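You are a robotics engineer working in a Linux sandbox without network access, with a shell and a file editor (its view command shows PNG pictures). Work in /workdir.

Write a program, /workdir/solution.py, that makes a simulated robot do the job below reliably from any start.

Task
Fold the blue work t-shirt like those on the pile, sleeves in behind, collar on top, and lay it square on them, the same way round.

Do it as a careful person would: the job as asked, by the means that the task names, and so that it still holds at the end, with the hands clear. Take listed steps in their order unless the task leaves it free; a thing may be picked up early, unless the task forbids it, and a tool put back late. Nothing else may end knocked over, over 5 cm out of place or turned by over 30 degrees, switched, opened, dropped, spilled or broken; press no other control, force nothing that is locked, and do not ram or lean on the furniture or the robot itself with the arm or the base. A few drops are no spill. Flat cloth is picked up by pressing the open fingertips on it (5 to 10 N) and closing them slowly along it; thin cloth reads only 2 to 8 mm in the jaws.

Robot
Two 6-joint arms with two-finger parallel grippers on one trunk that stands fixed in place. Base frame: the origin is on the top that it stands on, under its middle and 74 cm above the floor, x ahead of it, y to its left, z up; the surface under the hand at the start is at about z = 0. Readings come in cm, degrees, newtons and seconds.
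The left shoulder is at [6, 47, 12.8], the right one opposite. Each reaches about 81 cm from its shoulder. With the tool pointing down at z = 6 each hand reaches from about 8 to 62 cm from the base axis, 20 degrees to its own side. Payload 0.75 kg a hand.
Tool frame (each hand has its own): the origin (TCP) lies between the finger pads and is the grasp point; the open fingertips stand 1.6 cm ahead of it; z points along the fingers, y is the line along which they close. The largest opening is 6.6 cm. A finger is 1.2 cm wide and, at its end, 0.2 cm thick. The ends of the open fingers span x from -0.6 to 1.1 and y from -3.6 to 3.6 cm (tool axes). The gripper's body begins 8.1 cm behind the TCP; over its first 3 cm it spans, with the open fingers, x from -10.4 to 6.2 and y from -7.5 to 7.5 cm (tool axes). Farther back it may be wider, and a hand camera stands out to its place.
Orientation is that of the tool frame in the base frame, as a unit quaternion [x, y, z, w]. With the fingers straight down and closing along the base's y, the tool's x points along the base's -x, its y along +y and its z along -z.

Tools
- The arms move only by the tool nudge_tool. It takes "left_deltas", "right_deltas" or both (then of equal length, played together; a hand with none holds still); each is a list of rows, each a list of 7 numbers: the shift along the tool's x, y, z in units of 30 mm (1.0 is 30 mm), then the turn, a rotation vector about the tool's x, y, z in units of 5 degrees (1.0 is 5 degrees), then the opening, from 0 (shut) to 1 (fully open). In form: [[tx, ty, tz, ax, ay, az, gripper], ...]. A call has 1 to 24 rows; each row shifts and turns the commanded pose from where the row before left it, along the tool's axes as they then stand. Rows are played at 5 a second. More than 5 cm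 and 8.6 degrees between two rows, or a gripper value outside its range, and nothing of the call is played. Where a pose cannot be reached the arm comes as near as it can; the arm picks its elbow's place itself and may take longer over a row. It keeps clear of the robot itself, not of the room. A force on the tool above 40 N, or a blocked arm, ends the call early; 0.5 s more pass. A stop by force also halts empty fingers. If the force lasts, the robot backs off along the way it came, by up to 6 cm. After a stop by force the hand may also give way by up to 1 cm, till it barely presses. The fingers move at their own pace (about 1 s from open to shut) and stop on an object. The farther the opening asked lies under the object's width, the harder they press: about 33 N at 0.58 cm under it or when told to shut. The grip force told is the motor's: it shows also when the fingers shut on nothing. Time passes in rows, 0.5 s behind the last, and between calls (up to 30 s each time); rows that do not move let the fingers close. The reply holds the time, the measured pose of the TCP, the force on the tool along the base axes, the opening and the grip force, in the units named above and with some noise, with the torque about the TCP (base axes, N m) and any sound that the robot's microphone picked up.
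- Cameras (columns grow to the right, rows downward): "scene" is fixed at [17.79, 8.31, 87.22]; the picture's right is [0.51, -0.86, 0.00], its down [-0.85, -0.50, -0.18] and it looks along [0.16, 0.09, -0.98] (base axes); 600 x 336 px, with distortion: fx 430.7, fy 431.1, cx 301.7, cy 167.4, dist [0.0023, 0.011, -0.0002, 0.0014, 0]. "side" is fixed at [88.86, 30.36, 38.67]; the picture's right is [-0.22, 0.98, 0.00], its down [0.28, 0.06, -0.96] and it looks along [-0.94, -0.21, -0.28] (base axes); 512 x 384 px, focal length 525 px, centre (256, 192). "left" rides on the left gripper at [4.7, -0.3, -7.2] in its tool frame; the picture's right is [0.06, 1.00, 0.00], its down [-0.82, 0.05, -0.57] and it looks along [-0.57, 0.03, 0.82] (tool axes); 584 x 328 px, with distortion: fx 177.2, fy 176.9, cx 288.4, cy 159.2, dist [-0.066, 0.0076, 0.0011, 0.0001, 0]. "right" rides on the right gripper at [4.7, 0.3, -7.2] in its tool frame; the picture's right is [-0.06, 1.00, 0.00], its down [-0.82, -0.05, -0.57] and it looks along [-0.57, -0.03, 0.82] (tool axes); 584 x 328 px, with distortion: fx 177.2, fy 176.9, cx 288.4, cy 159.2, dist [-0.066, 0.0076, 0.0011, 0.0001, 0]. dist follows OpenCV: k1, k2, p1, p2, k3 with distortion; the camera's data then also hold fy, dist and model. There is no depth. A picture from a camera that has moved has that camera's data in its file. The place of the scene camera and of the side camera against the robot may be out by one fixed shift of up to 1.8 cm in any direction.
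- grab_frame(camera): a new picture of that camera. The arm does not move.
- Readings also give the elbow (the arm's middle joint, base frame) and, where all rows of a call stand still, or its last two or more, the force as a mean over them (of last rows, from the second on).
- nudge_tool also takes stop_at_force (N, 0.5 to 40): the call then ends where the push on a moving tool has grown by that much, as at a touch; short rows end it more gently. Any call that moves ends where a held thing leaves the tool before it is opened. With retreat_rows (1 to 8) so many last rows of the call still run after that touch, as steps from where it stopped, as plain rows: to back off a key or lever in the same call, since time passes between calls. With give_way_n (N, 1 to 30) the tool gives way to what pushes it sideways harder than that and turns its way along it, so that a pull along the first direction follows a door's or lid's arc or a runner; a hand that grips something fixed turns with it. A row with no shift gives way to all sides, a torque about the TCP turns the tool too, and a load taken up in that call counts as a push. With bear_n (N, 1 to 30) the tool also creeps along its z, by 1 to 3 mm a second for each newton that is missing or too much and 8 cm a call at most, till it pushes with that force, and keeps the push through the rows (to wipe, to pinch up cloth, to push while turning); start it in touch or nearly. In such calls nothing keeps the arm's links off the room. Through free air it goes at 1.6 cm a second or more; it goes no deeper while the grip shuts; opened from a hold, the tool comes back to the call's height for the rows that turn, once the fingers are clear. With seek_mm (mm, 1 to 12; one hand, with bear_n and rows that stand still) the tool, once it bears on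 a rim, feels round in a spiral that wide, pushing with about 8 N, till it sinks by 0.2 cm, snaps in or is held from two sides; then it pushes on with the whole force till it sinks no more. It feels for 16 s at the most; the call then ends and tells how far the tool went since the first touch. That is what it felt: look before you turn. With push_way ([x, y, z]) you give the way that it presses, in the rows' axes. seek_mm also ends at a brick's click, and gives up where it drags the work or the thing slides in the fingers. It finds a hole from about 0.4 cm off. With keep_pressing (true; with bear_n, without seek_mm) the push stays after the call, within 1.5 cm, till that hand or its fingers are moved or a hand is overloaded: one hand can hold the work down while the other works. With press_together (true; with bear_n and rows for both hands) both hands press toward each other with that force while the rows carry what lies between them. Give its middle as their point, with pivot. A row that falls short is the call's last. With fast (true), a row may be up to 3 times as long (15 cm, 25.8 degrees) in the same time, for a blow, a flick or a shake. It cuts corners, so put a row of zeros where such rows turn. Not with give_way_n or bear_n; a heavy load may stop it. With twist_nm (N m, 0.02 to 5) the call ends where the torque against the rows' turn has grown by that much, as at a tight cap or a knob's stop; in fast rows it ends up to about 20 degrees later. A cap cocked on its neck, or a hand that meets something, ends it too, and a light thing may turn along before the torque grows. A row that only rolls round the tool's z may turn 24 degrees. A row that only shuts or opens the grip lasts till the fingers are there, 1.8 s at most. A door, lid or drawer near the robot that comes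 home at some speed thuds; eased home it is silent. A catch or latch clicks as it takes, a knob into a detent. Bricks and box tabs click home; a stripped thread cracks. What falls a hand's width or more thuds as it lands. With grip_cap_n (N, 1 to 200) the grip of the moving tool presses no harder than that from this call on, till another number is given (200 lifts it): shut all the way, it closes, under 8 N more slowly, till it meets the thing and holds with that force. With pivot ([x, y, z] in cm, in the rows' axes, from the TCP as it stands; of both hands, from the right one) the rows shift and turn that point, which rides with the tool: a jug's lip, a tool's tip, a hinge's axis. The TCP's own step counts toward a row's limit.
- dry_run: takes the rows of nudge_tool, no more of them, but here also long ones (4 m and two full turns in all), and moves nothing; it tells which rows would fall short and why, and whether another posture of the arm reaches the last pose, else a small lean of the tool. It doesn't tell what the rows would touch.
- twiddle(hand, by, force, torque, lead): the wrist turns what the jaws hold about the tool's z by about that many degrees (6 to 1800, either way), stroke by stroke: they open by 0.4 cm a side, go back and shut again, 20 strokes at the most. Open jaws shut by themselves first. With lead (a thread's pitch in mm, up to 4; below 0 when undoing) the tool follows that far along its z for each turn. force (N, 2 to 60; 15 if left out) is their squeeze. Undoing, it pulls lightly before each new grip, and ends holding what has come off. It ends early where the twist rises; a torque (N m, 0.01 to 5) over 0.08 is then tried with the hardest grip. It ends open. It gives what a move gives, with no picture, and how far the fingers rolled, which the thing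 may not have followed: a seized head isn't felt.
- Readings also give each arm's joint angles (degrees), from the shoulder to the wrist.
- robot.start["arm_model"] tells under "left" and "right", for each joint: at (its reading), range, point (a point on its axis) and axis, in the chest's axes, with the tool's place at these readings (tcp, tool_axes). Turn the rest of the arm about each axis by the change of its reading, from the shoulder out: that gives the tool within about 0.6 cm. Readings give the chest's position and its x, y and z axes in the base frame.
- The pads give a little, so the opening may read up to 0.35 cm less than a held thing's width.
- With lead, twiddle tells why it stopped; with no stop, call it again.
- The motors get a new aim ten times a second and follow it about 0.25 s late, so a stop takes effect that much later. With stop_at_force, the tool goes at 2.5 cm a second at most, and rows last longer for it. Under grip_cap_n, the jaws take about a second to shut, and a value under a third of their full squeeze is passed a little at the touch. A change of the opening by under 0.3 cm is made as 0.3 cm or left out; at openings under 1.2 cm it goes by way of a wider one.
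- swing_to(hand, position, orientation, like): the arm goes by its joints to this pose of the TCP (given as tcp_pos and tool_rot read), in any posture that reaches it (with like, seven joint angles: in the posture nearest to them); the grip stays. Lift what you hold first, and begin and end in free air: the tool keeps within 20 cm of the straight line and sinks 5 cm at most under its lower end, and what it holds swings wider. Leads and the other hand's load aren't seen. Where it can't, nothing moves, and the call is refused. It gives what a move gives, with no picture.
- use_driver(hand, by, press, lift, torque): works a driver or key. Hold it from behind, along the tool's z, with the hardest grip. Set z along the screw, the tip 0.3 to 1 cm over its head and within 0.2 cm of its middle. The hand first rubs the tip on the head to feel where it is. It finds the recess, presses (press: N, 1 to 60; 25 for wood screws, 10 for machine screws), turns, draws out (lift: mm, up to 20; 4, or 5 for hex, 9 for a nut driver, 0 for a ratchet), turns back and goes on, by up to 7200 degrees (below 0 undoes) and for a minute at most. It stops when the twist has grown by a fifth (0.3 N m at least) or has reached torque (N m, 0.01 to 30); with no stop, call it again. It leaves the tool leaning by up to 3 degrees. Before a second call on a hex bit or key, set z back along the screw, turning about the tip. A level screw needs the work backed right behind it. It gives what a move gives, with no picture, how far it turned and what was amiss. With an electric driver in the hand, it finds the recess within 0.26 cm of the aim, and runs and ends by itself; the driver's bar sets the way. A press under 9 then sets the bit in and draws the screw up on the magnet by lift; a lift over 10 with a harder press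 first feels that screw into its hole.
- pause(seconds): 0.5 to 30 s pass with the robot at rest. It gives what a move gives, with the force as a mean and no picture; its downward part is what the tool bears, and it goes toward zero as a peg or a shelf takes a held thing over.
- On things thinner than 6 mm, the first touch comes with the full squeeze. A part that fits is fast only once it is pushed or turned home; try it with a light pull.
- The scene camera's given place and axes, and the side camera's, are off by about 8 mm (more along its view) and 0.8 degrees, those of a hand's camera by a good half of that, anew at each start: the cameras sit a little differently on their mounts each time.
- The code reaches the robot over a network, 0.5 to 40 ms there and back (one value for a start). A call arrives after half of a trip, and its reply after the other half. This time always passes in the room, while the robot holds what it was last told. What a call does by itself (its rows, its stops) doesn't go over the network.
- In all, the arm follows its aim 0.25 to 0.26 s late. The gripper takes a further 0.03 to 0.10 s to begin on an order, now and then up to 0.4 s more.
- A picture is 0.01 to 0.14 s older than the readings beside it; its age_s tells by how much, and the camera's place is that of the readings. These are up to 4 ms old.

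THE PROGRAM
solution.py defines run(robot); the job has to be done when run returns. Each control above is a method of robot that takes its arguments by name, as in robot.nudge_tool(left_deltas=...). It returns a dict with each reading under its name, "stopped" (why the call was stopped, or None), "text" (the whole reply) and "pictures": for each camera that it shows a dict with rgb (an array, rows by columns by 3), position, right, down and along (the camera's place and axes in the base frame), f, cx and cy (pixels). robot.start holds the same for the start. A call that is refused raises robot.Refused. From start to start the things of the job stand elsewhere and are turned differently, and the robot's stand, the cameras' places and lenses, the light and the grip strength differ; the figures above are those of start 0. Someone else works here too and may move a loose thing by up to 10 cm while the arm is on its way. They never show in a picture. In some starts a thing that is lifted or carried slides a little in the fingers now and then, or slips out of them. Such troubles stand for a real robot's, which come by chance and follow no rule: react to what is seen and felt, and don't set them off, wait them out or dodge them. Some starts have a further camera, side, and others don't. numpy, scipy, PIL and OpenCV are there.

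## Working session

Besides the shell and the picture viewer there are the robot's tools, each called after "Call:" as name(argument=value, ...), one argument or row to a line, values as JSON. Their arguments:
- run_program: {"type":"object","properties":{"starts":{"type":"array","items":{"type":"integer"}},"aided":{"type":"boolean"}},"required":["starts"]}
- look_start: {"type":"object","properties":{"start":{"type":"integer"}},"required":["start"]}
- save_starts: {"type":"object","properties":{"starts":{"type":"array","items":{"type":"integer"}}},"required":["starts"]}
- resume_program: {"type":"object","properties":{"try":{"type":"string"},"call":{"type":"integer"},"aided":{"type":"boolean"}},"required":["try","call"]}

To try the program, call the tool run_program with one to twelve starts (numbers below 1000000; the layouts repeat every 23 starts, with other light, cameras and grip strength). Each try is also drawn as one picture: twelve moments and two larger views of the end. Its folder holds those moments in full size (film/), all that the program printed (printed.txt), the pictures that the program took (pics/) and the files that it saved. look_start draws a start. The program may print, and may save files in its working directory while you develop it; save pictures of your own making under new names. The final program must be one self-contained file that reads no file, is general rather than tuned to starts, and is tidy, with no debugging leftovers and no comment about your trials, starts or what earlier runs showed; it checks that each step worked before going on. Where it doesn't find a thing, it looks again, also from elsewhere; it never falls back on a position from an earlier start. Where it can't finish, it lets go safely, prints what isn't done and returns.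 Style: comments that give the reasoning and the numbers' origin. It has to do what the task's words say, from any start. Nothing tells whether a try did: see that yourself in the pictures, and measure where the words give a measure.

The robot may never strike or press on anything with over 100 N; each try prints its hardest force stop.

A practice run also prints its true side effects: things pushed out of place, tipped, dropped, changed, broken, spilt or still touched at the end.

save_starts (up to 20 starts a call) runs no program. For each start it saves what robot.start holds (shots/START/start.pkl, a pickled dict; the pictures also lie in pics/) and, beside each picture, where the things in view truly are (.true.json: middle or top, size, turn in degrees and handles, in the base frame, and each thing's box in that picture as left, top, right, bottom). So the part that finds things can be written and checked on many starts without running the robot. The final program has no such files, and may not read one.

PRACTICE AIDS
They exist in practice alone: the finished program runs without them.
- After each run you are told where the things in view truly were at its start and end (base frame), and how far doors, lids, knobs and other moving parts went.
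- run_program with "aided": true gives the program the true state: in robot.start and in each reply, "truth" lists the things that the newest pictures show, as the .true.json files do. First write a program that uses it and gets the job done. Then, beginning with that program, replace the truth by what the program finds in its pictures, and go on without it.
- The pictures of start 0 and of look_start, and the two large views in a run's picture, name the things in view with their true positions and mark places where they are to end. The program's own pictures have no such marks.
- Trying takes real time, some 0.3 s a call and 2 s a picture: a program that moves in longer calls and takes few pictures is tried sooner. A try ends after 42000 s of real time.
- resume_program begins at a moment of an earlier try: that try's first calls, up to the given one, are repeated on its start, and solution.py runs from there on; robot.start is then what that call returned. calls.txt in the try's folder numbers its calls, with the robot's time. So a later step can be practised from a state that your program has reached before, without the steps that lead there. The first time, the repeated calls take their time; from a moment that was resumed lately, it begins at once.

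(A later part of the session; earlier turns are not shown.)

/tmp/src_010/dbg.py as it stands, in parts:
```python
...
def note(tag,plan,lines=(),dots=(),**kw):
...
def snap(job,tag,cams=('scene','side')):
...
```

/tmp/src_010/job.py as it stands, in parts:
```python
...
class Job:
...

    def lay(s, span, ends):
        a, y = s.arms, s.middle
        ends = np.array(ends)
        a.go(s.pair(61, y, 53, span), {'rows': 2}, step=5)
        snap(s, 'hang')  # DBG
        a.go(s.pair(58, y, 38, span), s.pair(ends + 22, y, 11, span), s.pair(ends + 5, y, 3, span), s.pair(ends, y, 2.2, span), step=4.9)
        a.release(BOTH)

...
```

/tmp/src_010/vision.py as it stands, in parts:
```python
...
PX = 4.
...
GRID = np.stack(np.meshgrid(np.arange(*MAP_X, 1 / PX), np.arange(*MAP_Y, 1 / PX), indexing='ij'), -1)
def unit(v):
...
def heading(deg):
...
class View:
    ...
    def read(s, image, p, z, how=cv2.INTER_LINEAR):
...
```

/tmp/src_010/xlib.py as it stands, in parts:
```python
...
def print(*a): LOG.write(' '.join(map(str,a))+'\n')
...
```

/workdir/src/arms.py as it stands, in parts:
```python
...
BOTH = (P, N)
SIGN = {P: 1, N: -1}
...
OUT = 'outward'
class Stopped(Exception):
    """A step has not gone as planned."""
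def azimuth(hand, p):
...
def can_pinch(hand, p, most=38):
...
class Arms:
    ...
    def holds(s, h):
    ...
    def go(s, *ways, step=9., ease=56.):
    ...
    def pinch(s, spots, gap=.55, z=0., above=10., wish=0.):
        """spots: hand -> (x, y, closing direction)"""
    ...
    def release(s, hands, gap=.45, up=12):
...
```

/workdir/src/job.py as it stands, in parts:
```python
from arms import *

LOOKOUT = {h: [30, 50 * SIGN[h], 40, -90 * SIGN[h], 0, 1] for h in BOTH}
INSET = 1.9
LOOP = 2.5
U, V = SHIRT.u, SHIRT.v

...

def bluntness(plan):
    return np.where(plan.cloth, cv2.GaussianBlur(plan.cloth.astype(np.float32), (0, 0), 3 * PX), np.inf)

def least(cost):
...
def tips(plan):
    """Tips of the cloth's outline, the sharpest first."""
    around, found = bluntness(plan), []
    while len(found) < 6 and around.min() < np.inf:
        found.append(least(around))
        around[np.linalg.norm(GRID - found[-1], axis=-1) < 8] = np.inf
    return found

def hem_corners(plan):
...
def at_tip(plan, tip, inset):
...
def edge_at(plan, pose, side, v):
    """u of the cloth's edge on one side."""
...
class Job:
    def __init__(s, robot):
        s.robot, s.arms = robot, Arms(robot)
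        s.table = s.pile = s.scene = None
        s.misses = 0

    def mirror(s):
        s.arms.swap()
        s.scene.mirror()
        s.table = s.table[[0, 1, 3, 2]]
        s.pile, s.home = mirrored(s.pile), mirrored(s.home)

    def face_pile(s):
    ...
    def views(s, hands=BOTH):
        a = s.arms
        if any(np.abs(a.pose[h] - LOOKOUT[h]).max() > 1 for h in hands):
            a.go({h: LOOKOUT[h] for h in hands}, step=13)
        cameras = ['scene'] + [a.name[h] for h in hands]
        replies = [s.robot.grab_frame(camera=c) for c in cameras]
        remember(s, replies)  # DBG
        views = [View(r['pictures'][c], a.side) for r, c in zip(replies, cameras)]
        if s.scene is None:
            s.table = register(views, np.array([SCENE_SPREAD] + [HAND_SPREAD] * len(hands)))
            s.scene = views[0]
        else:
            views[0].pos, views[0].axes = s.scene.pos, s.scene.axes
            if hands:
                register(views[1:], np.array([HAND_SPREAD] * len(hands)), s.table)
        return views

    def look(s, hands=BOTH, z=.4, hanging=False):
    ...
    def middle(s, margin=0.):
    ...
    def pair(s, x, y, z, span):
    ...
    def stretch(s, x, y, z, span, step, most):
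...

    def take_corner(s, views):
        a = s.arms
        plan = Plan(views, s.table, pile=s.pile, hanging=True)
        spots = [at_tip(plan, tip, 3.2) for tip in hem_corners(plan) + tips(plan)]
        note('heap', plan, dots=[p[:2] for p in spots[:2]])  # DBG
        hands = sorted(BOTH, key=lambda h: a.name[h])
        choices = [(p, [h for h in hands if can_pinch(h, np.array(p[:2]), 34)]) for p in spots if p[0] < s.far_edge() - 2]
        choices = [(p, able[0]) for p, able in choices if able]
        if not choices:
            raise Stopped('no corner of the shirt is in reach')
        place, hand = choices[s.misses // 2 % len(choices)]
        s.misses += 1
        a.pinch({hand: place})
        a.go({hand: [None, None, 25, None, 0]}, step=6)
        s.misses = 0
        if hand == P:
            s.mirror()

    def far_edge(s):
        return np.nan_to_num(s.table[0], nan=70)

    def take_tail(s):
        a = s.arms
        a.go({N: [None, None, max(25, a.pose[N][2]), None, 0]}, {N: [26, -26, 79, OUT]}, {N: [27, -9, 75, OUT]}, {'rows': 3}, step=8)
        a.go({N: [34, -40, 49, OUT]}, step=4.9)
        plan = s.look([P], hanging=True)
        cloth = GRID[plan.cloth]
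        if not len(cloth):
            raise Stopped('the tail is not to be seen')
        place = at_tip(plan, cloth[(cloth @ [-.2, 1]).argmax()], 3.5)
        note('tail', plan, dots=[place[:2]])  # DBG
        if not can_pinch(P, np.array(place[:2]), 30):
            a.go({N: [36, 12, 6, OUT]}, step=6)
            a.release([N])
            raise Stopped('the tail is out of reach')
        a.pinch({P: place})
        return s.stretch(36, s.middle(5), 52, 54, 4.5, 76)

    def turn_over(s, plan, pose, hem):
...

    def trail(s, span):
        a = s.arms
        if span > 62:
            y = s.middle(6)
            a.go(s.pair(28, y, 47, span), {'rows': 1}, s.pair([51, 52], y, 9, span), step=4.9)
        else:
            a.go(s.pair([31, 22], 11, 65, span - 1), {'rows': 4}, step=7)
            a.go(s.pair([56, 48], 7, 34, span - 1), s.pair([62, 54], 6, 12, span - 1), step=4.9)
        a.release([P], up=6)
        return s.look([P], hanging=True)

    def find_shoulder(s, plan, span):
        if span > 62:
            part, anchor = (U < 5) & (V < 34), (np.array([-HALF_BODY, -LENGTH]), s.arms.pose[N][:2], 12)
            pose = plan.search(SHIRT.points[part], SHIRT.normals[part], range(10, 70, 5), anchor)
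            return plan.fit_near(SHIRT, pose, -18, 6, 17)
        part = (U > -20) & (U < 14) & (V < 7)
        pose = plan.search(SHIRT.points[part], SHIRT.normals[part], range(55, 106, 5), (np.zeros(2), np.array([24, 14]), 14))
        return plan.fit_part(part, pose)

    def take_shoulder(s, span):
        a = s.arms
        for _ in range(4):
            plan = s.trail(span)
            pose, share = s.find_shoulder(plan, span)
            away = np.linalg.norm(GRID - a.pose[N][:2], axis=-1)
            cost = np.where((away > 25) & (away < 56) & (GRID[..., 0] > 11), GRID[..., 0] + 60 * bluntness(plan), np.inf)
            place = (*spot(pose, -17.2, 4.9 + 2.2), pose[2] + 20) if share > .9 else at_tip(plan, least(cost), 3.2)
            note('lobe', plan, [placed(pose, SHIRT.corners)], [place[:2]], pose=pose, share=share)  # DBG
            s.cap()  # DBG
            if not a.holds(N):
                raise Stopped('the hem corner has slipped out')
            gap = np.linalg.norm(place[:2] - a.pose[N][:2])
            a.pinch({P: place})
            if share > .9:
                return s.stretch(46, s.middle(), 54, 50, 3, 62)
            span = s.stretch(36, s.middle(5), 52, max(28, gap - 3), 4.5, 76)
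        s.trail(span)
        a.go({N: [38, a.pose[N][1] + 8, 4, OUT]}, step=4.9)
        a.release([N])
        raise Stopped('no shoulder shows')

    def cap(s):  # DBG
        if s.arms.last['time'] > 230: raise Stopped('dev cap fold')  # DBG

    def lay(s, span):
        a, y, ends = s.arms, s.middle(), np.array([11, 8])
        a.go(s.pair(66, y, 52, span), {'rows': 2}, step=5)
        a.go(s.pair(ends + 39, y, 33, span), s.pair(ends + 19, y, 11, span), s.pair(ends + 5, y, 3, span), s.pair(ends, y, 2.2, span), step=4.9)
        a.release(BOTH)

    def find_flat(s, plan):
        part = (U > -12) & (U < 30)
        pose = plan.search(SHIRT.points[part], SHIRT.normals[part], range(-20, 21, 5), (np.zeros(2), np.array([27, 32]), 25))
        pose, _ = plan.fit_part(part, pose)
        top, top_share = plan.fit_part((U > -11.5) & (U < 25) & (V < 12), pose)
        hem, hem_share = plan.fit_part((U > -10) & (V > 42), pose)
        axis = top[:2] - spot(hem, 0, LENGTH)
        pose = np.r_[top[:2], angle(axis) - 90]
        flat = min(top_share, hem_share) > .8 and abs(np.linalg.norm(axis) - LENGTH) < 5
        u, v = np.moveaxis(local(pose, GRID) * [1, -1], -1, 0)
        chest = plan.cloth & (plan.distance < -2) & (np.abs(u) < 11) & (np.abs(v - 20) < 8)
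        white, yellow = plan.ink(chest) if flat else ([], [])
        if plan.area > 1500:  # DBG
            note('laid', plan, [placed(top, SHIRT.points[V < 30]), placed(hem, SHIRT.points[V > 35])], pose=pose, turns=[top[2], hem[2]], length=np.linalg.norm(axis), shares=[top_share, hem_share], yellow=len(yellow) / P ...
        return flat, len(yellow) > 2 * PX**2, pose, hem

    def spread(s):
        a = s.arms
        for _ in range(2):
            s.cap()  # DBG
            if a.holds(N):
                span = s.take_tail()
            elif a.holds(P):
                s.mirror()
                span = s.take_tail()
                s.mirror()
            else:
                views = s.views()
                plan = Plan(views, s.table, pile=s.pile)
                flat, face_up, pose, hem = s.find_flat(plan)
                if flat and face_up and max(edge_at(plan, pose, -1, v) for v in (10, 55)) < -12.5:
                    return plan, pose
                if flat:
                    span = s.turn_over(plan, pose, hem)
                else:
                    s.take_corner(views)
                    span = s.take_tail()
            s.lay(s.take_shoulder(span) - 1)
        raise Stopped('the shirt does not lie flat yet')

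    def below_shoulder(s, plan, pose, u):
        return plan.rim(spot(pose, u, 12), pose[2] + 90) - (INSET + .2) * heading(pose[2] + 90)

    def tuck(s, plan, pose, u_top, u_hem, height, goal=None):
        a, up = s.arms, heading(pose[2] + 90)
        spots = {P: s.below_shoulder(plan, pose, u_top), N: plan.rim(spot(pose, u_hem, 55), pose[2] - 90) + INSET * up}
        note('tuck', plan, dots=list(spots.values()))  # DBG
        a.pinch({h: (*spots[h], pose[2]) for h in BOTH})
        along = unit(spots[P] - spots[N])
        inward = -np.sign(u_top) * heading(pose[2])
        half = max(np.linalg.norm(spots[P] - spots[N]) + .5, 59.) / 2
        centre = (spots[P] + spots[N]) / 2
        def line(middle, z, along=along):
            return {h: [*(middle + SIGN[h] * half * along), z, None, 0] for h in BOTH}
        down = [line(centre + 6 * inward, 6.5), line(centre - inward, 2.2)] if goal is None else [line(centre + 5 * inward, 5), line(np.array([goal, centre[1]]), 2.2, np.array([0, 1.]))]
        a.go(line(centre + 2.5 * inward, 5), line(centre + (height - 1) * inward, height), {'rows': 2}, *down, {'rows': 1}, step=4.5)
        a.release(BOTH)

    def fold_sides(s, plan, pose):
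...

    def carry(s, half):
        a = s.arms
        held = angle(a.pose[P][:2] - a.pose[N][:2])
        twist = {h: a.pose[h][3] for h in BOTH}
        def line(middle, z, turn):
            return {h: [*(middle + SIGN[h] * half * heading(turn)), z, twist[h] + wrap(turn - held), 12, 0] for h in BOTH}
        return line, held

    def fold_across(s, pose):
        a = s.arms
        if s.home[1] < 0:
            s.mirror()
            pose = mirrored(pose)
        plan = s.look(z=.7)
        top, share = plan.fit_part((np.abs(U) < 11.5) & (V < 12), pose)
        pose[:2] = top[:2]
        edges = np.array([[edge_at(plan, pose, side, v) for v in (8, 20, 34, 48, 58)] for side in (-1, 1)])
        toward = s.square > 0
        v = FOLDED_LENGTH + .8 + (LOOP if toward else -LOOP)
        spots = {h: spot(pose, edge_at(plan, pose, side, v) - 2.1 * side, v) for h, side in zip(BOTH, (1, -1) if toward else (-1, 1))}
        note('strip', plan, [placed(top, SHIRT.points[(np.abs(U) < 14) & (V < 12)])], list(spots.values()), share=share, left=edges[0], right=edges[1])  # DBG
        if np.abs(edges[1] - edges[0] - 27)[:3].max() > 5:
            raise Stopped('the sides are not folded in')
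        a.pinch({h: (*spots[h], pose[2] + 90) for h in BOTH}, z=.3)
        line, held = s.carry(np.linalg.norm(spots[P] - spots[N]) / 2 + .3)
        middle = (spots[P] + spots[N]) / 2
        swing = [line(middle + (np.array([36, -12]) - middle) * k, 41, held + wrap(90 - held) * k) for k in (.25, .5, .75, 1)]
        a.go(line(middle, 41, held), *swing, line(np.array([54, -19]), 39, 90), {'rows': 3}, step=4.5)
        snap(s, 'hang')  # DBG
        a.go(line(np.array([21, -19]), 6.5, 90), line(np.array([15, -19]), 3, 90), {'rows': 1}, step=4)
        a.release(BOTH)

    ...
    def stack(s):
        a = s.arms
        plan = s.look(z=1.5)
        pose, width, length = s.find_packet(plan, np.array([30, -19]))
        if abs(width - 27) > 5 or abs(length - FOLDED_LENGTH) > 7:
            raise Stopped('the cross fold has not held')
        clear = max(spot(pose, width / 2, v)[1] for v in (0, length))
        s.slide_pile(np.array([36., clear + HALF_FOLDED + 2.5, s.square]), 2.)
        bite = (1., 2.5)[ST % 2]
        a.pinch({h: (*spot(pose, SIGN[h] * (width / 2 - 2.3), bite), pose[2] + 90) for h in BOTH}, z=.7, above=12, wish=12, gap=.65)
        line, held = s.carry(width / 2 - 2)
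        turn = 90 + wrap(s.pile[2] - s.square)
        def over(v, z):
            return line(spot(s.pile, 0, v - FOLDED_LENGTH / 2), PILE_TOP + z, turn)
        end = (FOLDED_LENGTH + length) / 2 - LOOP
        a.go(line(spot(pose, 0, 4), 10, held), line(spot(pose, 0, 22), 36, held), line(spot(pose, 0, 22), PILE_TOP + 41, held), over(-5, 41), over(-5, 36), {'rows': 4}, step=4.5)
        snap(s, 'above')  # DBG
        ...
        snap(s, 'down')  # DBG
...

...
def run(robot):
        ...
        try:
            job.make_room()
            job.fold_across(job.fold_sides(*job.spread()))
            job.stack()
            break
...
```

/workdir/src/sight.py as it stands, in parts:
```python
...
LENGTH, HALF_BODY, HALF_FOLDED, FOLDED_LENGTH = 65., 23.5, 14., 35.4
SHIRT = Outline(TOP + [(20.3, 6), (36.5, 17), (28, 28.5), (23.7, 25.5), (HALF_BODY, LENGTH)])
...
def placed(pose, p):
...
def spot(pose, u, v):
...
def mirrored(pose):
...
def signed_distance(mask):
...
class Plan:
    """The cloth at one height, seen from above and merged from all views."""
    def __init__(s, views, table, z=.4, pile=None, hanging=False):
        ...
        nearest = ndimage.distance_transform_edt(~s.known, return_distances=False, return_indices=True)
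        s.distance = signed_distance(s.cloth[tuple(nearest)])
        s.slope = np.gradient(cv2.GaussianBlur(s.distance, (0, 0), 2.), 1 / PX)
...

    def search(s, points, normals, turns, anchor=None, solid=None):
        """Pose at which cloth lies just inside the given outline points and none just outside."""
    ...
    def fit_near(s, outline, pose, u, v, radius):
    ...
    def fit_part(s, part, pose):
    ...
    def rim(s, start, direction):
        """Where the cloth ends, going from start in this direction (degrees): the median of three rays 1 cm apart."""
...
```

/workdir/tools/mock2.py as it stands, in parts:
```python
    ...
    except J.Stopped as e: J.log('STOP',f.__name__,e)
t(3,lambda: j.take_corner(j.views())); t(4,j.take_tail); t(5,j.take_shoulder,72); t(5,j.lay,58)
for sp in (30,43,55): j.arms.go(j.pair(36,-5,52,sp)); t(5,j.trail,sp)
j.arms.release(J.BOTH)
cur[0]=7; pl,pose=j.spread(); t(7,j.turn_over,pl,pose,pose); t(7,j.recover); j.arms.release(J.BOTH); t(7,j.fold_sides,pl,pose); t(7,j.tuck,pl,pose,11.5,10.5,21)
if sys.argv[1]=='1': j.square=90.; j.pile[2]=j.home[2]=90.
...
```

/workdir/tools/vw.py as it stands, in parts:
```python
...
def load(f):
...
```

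View /workdir/out/a.png

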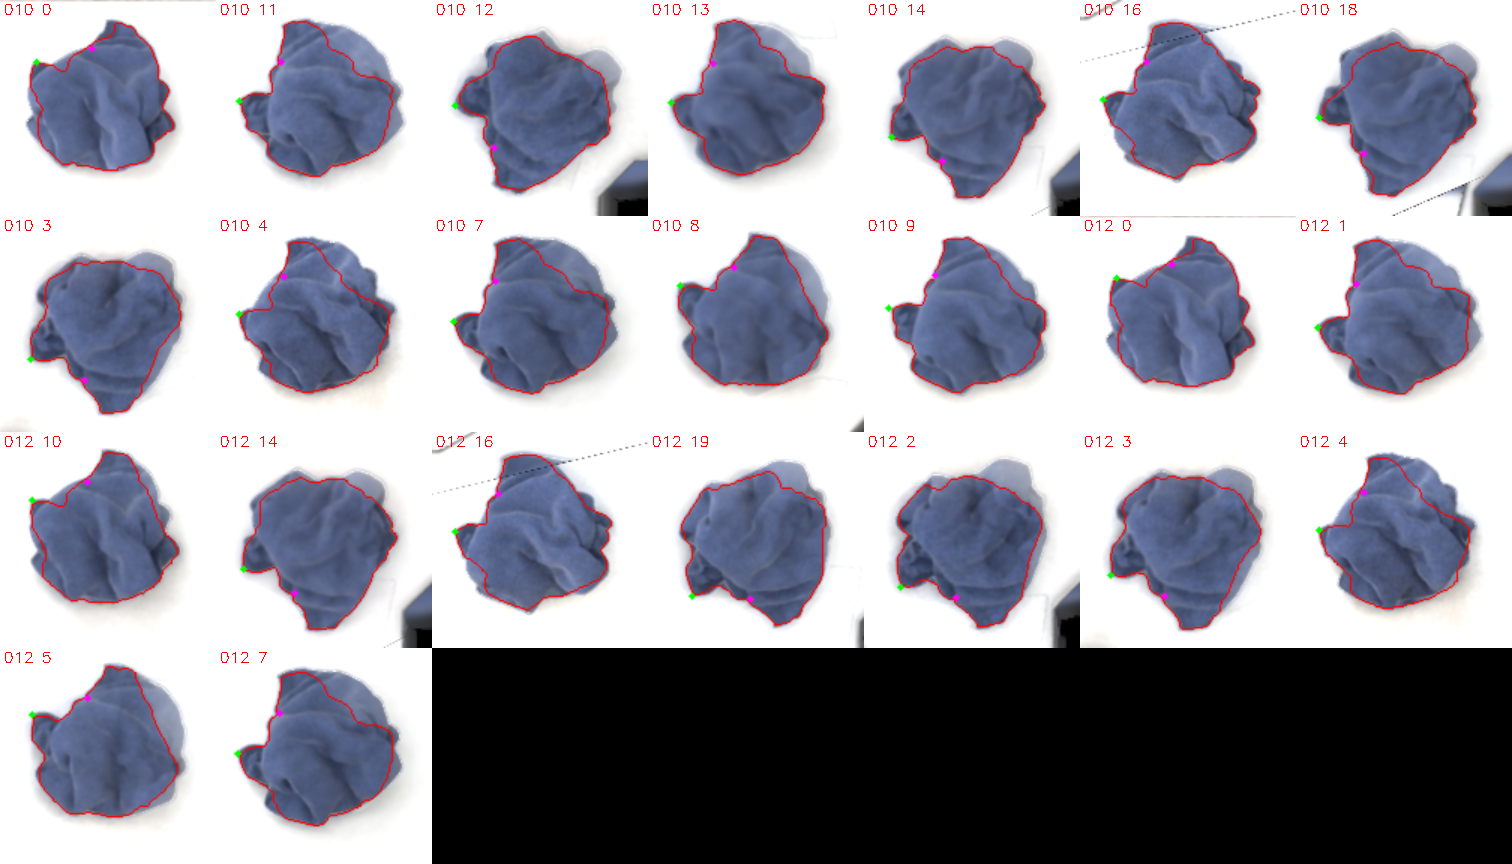

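```bash
cd /workdir; cat > /tmp/t.py <<'E'
import sys,pickle; sys.path[:0]=['/workdir/tools','/workdir/src']
import os; os.chdir('/tmp')
from job import *
H=pickle.load(open('/tmp/heaps.pkl','rb'))
B=[{sg:cv2.GaussianBlur(c.astype(np.float32),(0,0),sg*PX) for sg in (2,2.5,3,6,8,10)} for _,_,c,_,_ in H]
for s1,s2,k in ((3,8,0),(3,8,.5),(3,8,1),(2.5,8,.5),(2.5,8,1),(3,6,.5),(3,10,1),(3,10,1.5),(2.5,10,1)):
    m=[]
    for (run,st,c,rgb,l),b in zip(H,B):
        t=l['truth']['tee']; h=np.array(t['own_corners'][1][:2])*[1,l['side']]; d=np.linalg.norm(GRID-h,axis=-1)
        b=np.where(c&(b[3]<.45),b[s1]-k*b[s2],9)
        m.append((round(float(b[d>9].min()-b[d<6].min()),3),run+'_'+st))
    print(s1,s2,k,'wins',sum(x[0]>0 for x in m),sorted(m)[:6])
E
python3 /tmp/t.py; grep -E "heap|corner" runs/012_start{3,7,14}/log.txt | grep -v truth | cut -c1-120 | head -20; grep -E "laid|heap|slip|left the" runs/012_start1/log.txt | cut -c1-200|head -5; python3 tools/vs.py 012 laid,heap,tail 5 3 0 70 -50 55 1:3,4,5,6,7 3:0,1,2,3,4 14:0,1,2,3,4
```

```text
3 8 0 wins 29 [(-0.17, '010_13'), (-0.14, '010_14'), (-0.004, '010_4'), (0.0, '011_4'), (0.005, '010_9'), (0.007, '012_4')]
3 8 0.5 wins 31 [(-0.076, '010_13'), (-0.052, '010_14'), (0.015, '010_0'), (0.017, '010_4'), (0.017, '011_1'), (0.018, '012_1')]
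3 8 1 wins 33 [(0.007, '010_0'), (0.007, '011_16'), (0.007, '012_16'), (0.01, '011_0'), (0.01, '011_1'), (0.01, '012_1')]
2.5 8 0.5 wins 31 [(-0.087, '010_13'), (-0.053, '010_14'), (0.008, '010_0'), (0.009, '011_1'), (0.011, '011_16'), (0.011, '012_1')]
2.5 8 1 wins 27 [(-0.005, '010_0'), (-0.002, '011_0'), (-0.002, '012_0'), (-0.001, '011_16'), (-0.0, '011_1'), (-0.0, '012_16')]
3 6 0.5 wins 31 [(-0.082, '010_13'), (-0.058, '010_14'), (0.011, '010_0'), (0.012, '011_1'), (0.013, '011_16'), (0.013, '012_1')]
3 10 1 wins 33 [(0.012, '010_13'), (0.015, '011_1'), (0.015, '011_16'), (0.016, '010_0'), (0.016, '012_1'), (0.016, '012_16')]
3 10 1.5 wins 33 [(0.008, '010_0'), (0.008, '011_16'), (0.008, '012_16'), (0.01, '011_0'), (0.011, '011_1'), (0.011, '012_0')]
2.5 10 1 wins 33 [(0.001, '010_13'), (0.005, '010_0'), (0.007, '011_1'), (0.007, '011_16'), (0.008, '012_16'), (0.009, '012_1')]
runs/012_start3/log.txt:  # corner [27.6, -29.9, 331.8] 0.75
runs/012_start3/log.txt:  # 3 heap {} area 423 dots [[19.9, -6.1], [11.3, -17.0]]
runs/012_start3/log.txt:  # corner [20.9, -34.5, 263.7] 0.68
runs/012_start3/log.txt:  # 5 heap {} area 867 dots [[35.4, 8.6], [27.2, -36.7]]
runs/012_start3/log.txt:  # corner [19.8, -28.6, 255.6] 0.75
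runs/012_start3/log.txt:  # 7 heap {} area 688 dots [[37.0, 13.0], [23.3, -26.6]]
runs/012_start3/log.txt:  # corner [20.6, -21.5, 253.2] 0.64
runs/012_start3/log.txt:  # 9 heap {} area 806 dots [[37.1, 12.4], [31.4, -35.8]]
runs/012_start3/log.txt:  # corner [44.9, -30.6, 6.8] 0.89
runs/012_start3/log.txt:  # 11 heap {} area 717 dots [[41.9, -28.6], [35.6, 9.1]]
runs/012_start3/log.txt:  # corner [28.3, -35.1, 290.6] 0.7
runs/012_start3/log.txt:  # 13 heap {} area 685 dots [[38.9, 10.3], [29.6, -31.7]]
runs/012_start7/log.txt:  # corner [35.1, -27.8, 317.5] 0.64
runs/012_start7/log.txt:  # 3 heap {} area 404 dots [[34.2, -3.9], [46.4, -10.4]]
runs/012_start7/log.txt:  # corner [43.6, -29.9, 2.6] 0.8
runs/012_start7/log.txt:  # 10 heap {} area 692 dots [[24.5, -10.1], [40.6, -27.0]]
runs/012_start14/log.txt:  # corner [24.7, -37.6, 327.3] 0.75
runs/012_start14/log.txt:  # 3 heap {} area 424 dots [[19.1, -12.8], [9.6, -23.1]]
runs/012_start14/log.txt:  # corner [25.1, -36.1, 276.6] 0.66
runs/012_start14/log.txt:  # 5 heap {} area 599 dots [[36.7, 8.6], [40.1, -24.1]]
  # 3 heap {} area 404 dots [[32.9, -6.8], [45.6, -12.4]]
    >> ['stopped in row 4 (right hand): the held thing left the tool; the commanded pose is now the measured one']
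STOPPED stopped in row 4 (right hand): the held thing left the tool; the commanded pose is now the measured one
  # 7 laid {'pose': [23.63, 38.01, 7.17], 'turns': [7.37, -1.3], 'length': 59.75, 'shares': [0.73, 0.0], 'yellow': 0.0, 'ink': [], 'near': [-14.9, -15.4, -17.6, -0.0, 0.0], 'far': [11.3, -0.0, 0.0]} a
  # 7 heap {} area 1664 dots [[8.5, -24.9], [56.5, 20.2]]
15
```

View /workdir/out/a.png

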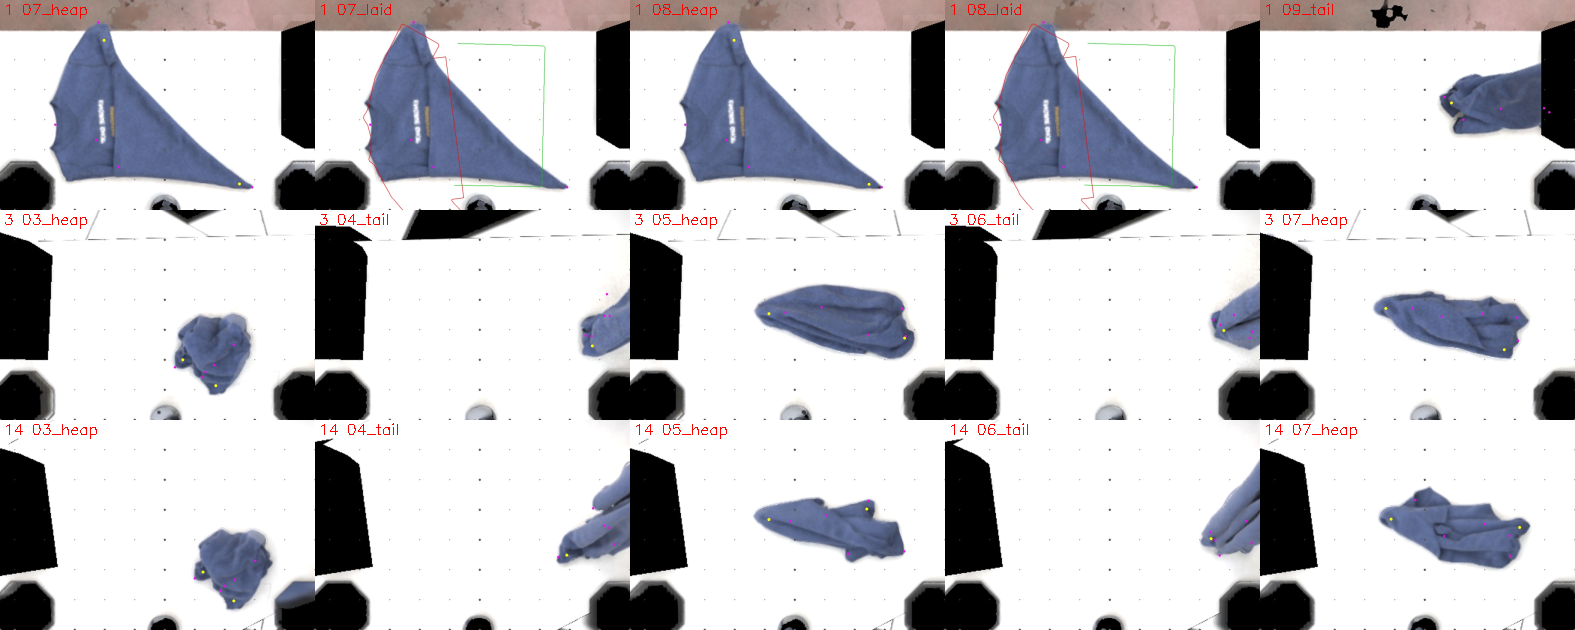

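```bash
cd /workdir; cat > /tmp/ed.py <<'E'
class Ed:
    def __init__(s,p): s.p=p; s.s=open(p).read()
    def rep(s,a,b):
        assert s.s.count(a)==1,(s.s.count(a),a); s.s=s.s.replace(a,b)
    def between(s,a,b,new):
        i=s.s.index(a); j=s.s.index(b,i); s.s=s.s[:i]+new+s.s[j:]
    def save(s): open(s.p,'w').write(s.s)
E
cp /tmp/ed.py tools/ed.py; cp -r src old/src_012; python3 - <<'E'
import sys; sys.path.insert(0,'/workdir/tools')
from ed import Ed
e=Ed('/workdir/src/job.py')
e.rep("LOOP = 2.5\n","LOOP = 0.\nSIDE_SPANS = 50.5, 64.\n")
e.rep("""    around, found = bluntness(plan), []
""","""    around, found = bluntness(plan), []
    around = np.where(around < .45, around - .7 * bluntness(plan, 10).clip(0, 1), np.inf)
""")
e.rep("def bluntness(plan):","def bluntness(plan, scale=3):"); e.rep("(0, 0), 3 * PX), np.inf)","(0, 0), scale * PX), np.inf)")
e.rep("        s.misses = 0\n\n    def mirror","        s.misses, s.avoid = 0, np.full(2, 999.)\n\n    def mirror")
e.rep("        s.pile, s.home = mirrored(s.pile), mirrored(s.home)\n","        s.pile, s.home, s.avoid = mirrored(s.pile), mirrored(s.home), s.avoid * [1, -1]\n")
e.between("    def take_corner(","    def far_edge",'''    def take_corner(s, views):
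        a = s.arms
        plan = Plan(views, s.table, pile=s.pile, hanging=True)
        fresh = [tip for tip in tips(plan) if np.linalg.norm(tip - s.avoid) > 11]
        spots = [at_tip(plan, tip, 2.6) for tip in hem_corners(plan) + fresh]
        note('heap', plan, dots=[p[:2] for p in spots[:2]])  # DBG
        hands = sorted(BOTH, key=lambda h: a.name[h])
        choices = [(p, [h for h in hands if can_pinch(h, np.array(p[:2]), 34)]) for p in spots if p[0] < s.far_edge() - 2]
        choices = [(p, able[0]) for p, able in choices if able]
        if not choices:
            raise Stopped('no corner of the shirt is in reach')
        place, hand = choices[s.misses % len(choices)]
        s.misses += 1
        a.pinch({hand: place}, wish=20 * np.cos(np.radians(place[2] - 90 - azimuth(hand, place))), above=14)
        a.go({hand: [None, None, 25, None, 0]}, step=6)
        s.misses = 0
        if hand == P:
            s.mirror()

    def put_down(s, x, y):
        a = s.arms
        a.go({N: [x, y, 5, OUT]}, step=6)
        s.avoid = np.array([x, y])
        a.release([N])

''')
e.rep("""            a.go({N: [36, 12, 6, OUT]}, step=6)
            a.release([N])
""","""            s.put_down(36, 12)
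""")
e.rep("""{N: [26, -26, 79, OUT]}, {N: [27, -9, 75, OUT]}, {'rows': 3}, step=8)
        a.go({N: [34, -40, 49, OUT]}, step=4.9)""","""{N: [26, -26, 79, OUT]}, {N: [22, -13, 77.5, OUT], 'step': 3}, {'rows': 3}, step=8)
        snap(s, 'hang', ('scene',))  # DBG
        a.go({N: [32, -44, 50, OUT]}, step=4.9)""")
e.between("    def trail(","    def cap(",'''    def trail(s, span):
        a = s.arms
        if span > SIDE_SPANS[1]:
            y = s.middle(6)
            a.go(s.pair(28, y, 47, span), {'rows': 1}, s.pair([51, 52], y, 9, span), step=4.9)
        else:
            a.go(s.pair(25, 2, 77, span - 1), {'rows': 5}, step=7)
            a.go(s.pair(30, 5, 62, span - 1), s.pair([58, 52], 10, 34, span - 1), s.pair([64, 58], 10, 14, span - 1), step=4.9)
        a.release([P], up=6)
        return s.look([P], hanging=True)

    def next_hold(s, plan, span):
        """Where the free hand is to pinch, and the span that is sure to be slack there."""
        held = s.arms.pose[N][:2]
        if span > SIDE_SPANS[1]:
            part = (U < 5) & (V < 34)
            pose = plan.search(SHIRT.points[part], SHIRT.normals[part], range(10, 70, 5), (np.array([-HALF_BODY, -LENGTH]), held, 12))
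            pose, share = plan.fit_near(SHIRT, pose, -18, 6, 17)
        else:
            part = (U > -20) & (U < 14) & (V < 7)
            pose = plan.search(SHIRT.points[part], SHIRT.normals[part], range(60, 111, 5), (np.zeros(2), np.array([24, 8]), 14))
            pose, share = plan.fit_part(part, pose)
        away = np.linalg.norm(GRID - held, axis=-1)
        cost = GRID @ [1, .4 * (span < SIDE_SPANS[1])] + 60 * bluntness(plan)
        place = (*spot(pose, -17.2, 4.9 + 2.2), pose[2] + 20) if share > .9 else at_tip(plan, least(np.where((away > 25) & (away < 56) & (GRID[..., 0] > 11), cost, np.inf)), 3.)
        note('lobe', plan, [placed(pose, SHIRT.corners)], [place[:2]], pose=pose, share=share)  # DBG
        return place, 50 if share > .9 else max(28, np.linalg.norm(place[:2] - held) - 3)

    def lay_by_side(s, span):
        a = s.arms
        for _ in range(3):
            if SIDE_SPANS[0] < span < SIDE_SPANS[1]:
                break
            place, slack = s.next_hold(s.trail(span), span)
            s.cap()  # DBG
            if not a.holds(N):
                raise Stopped('the corner has slipped out')
            a.pinch({P: place})
            span = s.stretch(46, s.middle(), 54, slack, 4, 76)
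        s.lay(span - 1, np.array([11, 8]))
        s.avoid = a.pose[N][:2].copy()

''')
e.rep("> 230:","> CAP:")
e.rep("SIDE_SPANS = 50.5, 64.\n","SIDE_SPANS = 50.5, 64.\nCAP = 170  # DBG\n")
e.rep("""    def lay(s, span):
        a, y, ends = s.arms, s.middle(), np.array([11, 8])
""","""    def lay(s, span, ends):
        a, y = s.arms, s.middle()
""")
e.between("    def find_flat(","        axis = top[:2]",'''    def find_flat(s, plan):
        part = (U > -12) & (U < 30)
        pose = plan.search(SHIRT.points[part], SHIRT.normals[part], range(-30, 31, 5), (np.zeros(2), np.array([31, 32]), 25))
        pose, _ = plan.fit_part(part, pose)
        top, top_share = plan.fit_part((U > -11) & (U < 20) & (V < 7), pose)
        hem, hem_share = plan.fit_part((U > -10) & (V > 48), pose)
''')
e.rep("abs(np.linalg.norm(axis) - LENGTH) < 5","abs(np.linalg.norm(axis) - LENGTH) < 6")
e.between("    def spread(s):","    def below_shoulder",'''    def see_flat(s):
        """Look for the shirt lying open, with its collar to either side."""
        views = s.views()
        for _ in range(2):
            plan = Plan(views, s.table, pile=s.pile)
            found = s.find_flat(plan)
            if found[0]:
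                break
            s.mirror()
            for v in views:
                v.mirror()
        return (plan, *found)

    def spread(s):
        a = s.arms
        for _ in range(3):
            if a.holds(N):
                span = s.take_tail()
            elif a.holds(P):
                s.mirror()
                span = s.take_tail()
                s.mirror()
            else:
                plan, flat, face_up, pose, hem = s.see_flat()
                if flat and face_up and max(edge_at(plan, pose, -1, v) for v in (10, 55)) < -12.5:
                    return plan, pose
                s.cap()  # DBG
                if flat:
                    span = s.turn_over(plan, pose, hem)
                else:
                    s.take_corner(plan.views)
                    span = s.take_tail()
            s.lay_by_side(span)
        raise Stopped('the shirt does not lie flat yet')

''')
e.rep("            s.scene = views[0]\n","            s.scene = copy.copy(views[0])\n")
e.rep("from arms import *\n","from arms import *\nimport copy\n")
e.between("    def tuck(","    def carry(",'''    def take_line(s, plan, pose, u_top, u_hem):
        spots = {P: s.below_shoulder(plan, pose, u_top), N: plan.rim(spot(pose, u_hem, 50), pose[2] - 90) + INSET * heading(pose[2] + 90)}
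        note('tuck', plan, dots=list(spots.values()), u=[u_top, u_hem])  # DBG
        s.arms.pinch({h: (*spots[h], pose[2]) for h in BOTH})
        return spots, np.linalg.norm(spots[P] - spots[N]) + .5

    def fold_near(s, plan, pose):
        a = s.arms
        spots, span = s.take_line(plan, pose, -14.7, -14.2)
        a.go({h: [*spots[h], 15] for h in BOTH}, s.pair(46, s.middle(), 54, span), step=7)
        s.lay(span, np.array([13.5, 13.5]))

    def fold_far(s):
        a, plan, height = s.arms, s.look(), 21
        flat, face_up, pose, _ = s.find_flat(plan)
        top, hem = edge_at(plan, pose, -1, 9), edge_at(plan, pose, -1, 56)
        if not (flat and face_up and abs(top + HALF_FOLDED) < 4 and abs(hem + HALF_FOLDED) < 5):
            raise Stopped('the first side is not folded in')
        spots, span = s.take_line(plan, pose, (top + 3 * HALF_FOLDED) / 2 + .5, hem + 2 * HALF_FOLDED)
        along, inward, centre = unit(spots[P] - spots[N]), -heading(pose[2]), (spots[P] + spots[N]) / 2
        def line(back, z):
            return {h: [*(centre + back * inward + SIGN[h] * span / 2 * along), z, None, 0] for h in BOTH}
        a.go(line(2.5, 5), line(height - 1, height), {'rows': 2}, line(6, 6.5), line(-1, 2.2), {'rows': 1}, step=4.5)
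        a.release(BOTH)
        return pose

''')
e.rep("            job.fold_across(job.fold_sides(*job.spread()))\n","            job.fold_near(*job.spread())\n            job.fold_across(job.fold_far())\n")
e.rep("[:3].max() > 5:","[:3].max() > 7:")
e.rep("abs(width - 27) > 5 or abs(length - FOLDED_LENGTH) > 7","abs(width - 27) > 7 or abs(length - FOLDED_LENGTH) > 9")
e.save()
e=Ed('/workdir/src/sight.py')
e.rep("        s.distance = signed_distance(s.cloth[tuple(nearest)])","        s.distance = signed_distance(s.cloth[tuple(nearest)]).clip(-99, 99)")
e.save()
e=Ed('/workdir/tools/mock2.py')
e.rep("t(5,j.take_shoulder,72); t(5,j.lay,58)","t(5,j.lay_by_side,72)")
e.rep("(30,43,55)","(30,47)")
e.rep("t(7,j.fold_sides,pl,pose); t(7,j.tuck,pl,pose,11.5,10.5,21)","t(7,j.fold_near,pl,pose); ea=J.edge_at; J.edge_at=lambda plan,pose,side,v: side*13.5; t(7,j.fold_far)")
e.save()
E
python3 tools/mock2.py 1 && python3 tools/mock2.py 2;  grep -E "STOP|clipped|>>" /tmp/mock_start[12]/log.txt | head; grep -n "nudge" runs/012_start5/calls.txt | sed -n '22,40p' | cut -c1-100; head -3 runs/012_start5/calls.txt | cut -c1-200
```

```text
36:36 55.9 s nudge_tool
39:39 65.4 s nudge_tool
40:40 67.8 s nudge_tool
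41:41 68.8 s nudge_tool
42:42 69.5 s nudge_tool
43:43 70.3 s nudge_tool
44:44 71.0 s nudge_tool
45:45 73.0 s nudge_tool
46:46 77.4 s nudge_tool
47:47 79.3 s nudge_tool
48:48 80.7 s nudge_tool
52:52 90.4 s nudge_tool
53:53 95.1 s nudge_tool
54:54 97.1 s nudge_tool
55:55 98.4 s nudge_tool
1 0.8 s nudge_tool
2 2.5 s nudge_tool
3 2.5 s grab_frame
```

```bash
cd /workdir; sed -i 's/s.lay(span - 1, np.array(\[11, 8\]))/s.lay(min(span, 62) - 1, np.array([11, 8]))/' src/job.py; python3 tools/mock2.py 1
```

```text
(no output)
```

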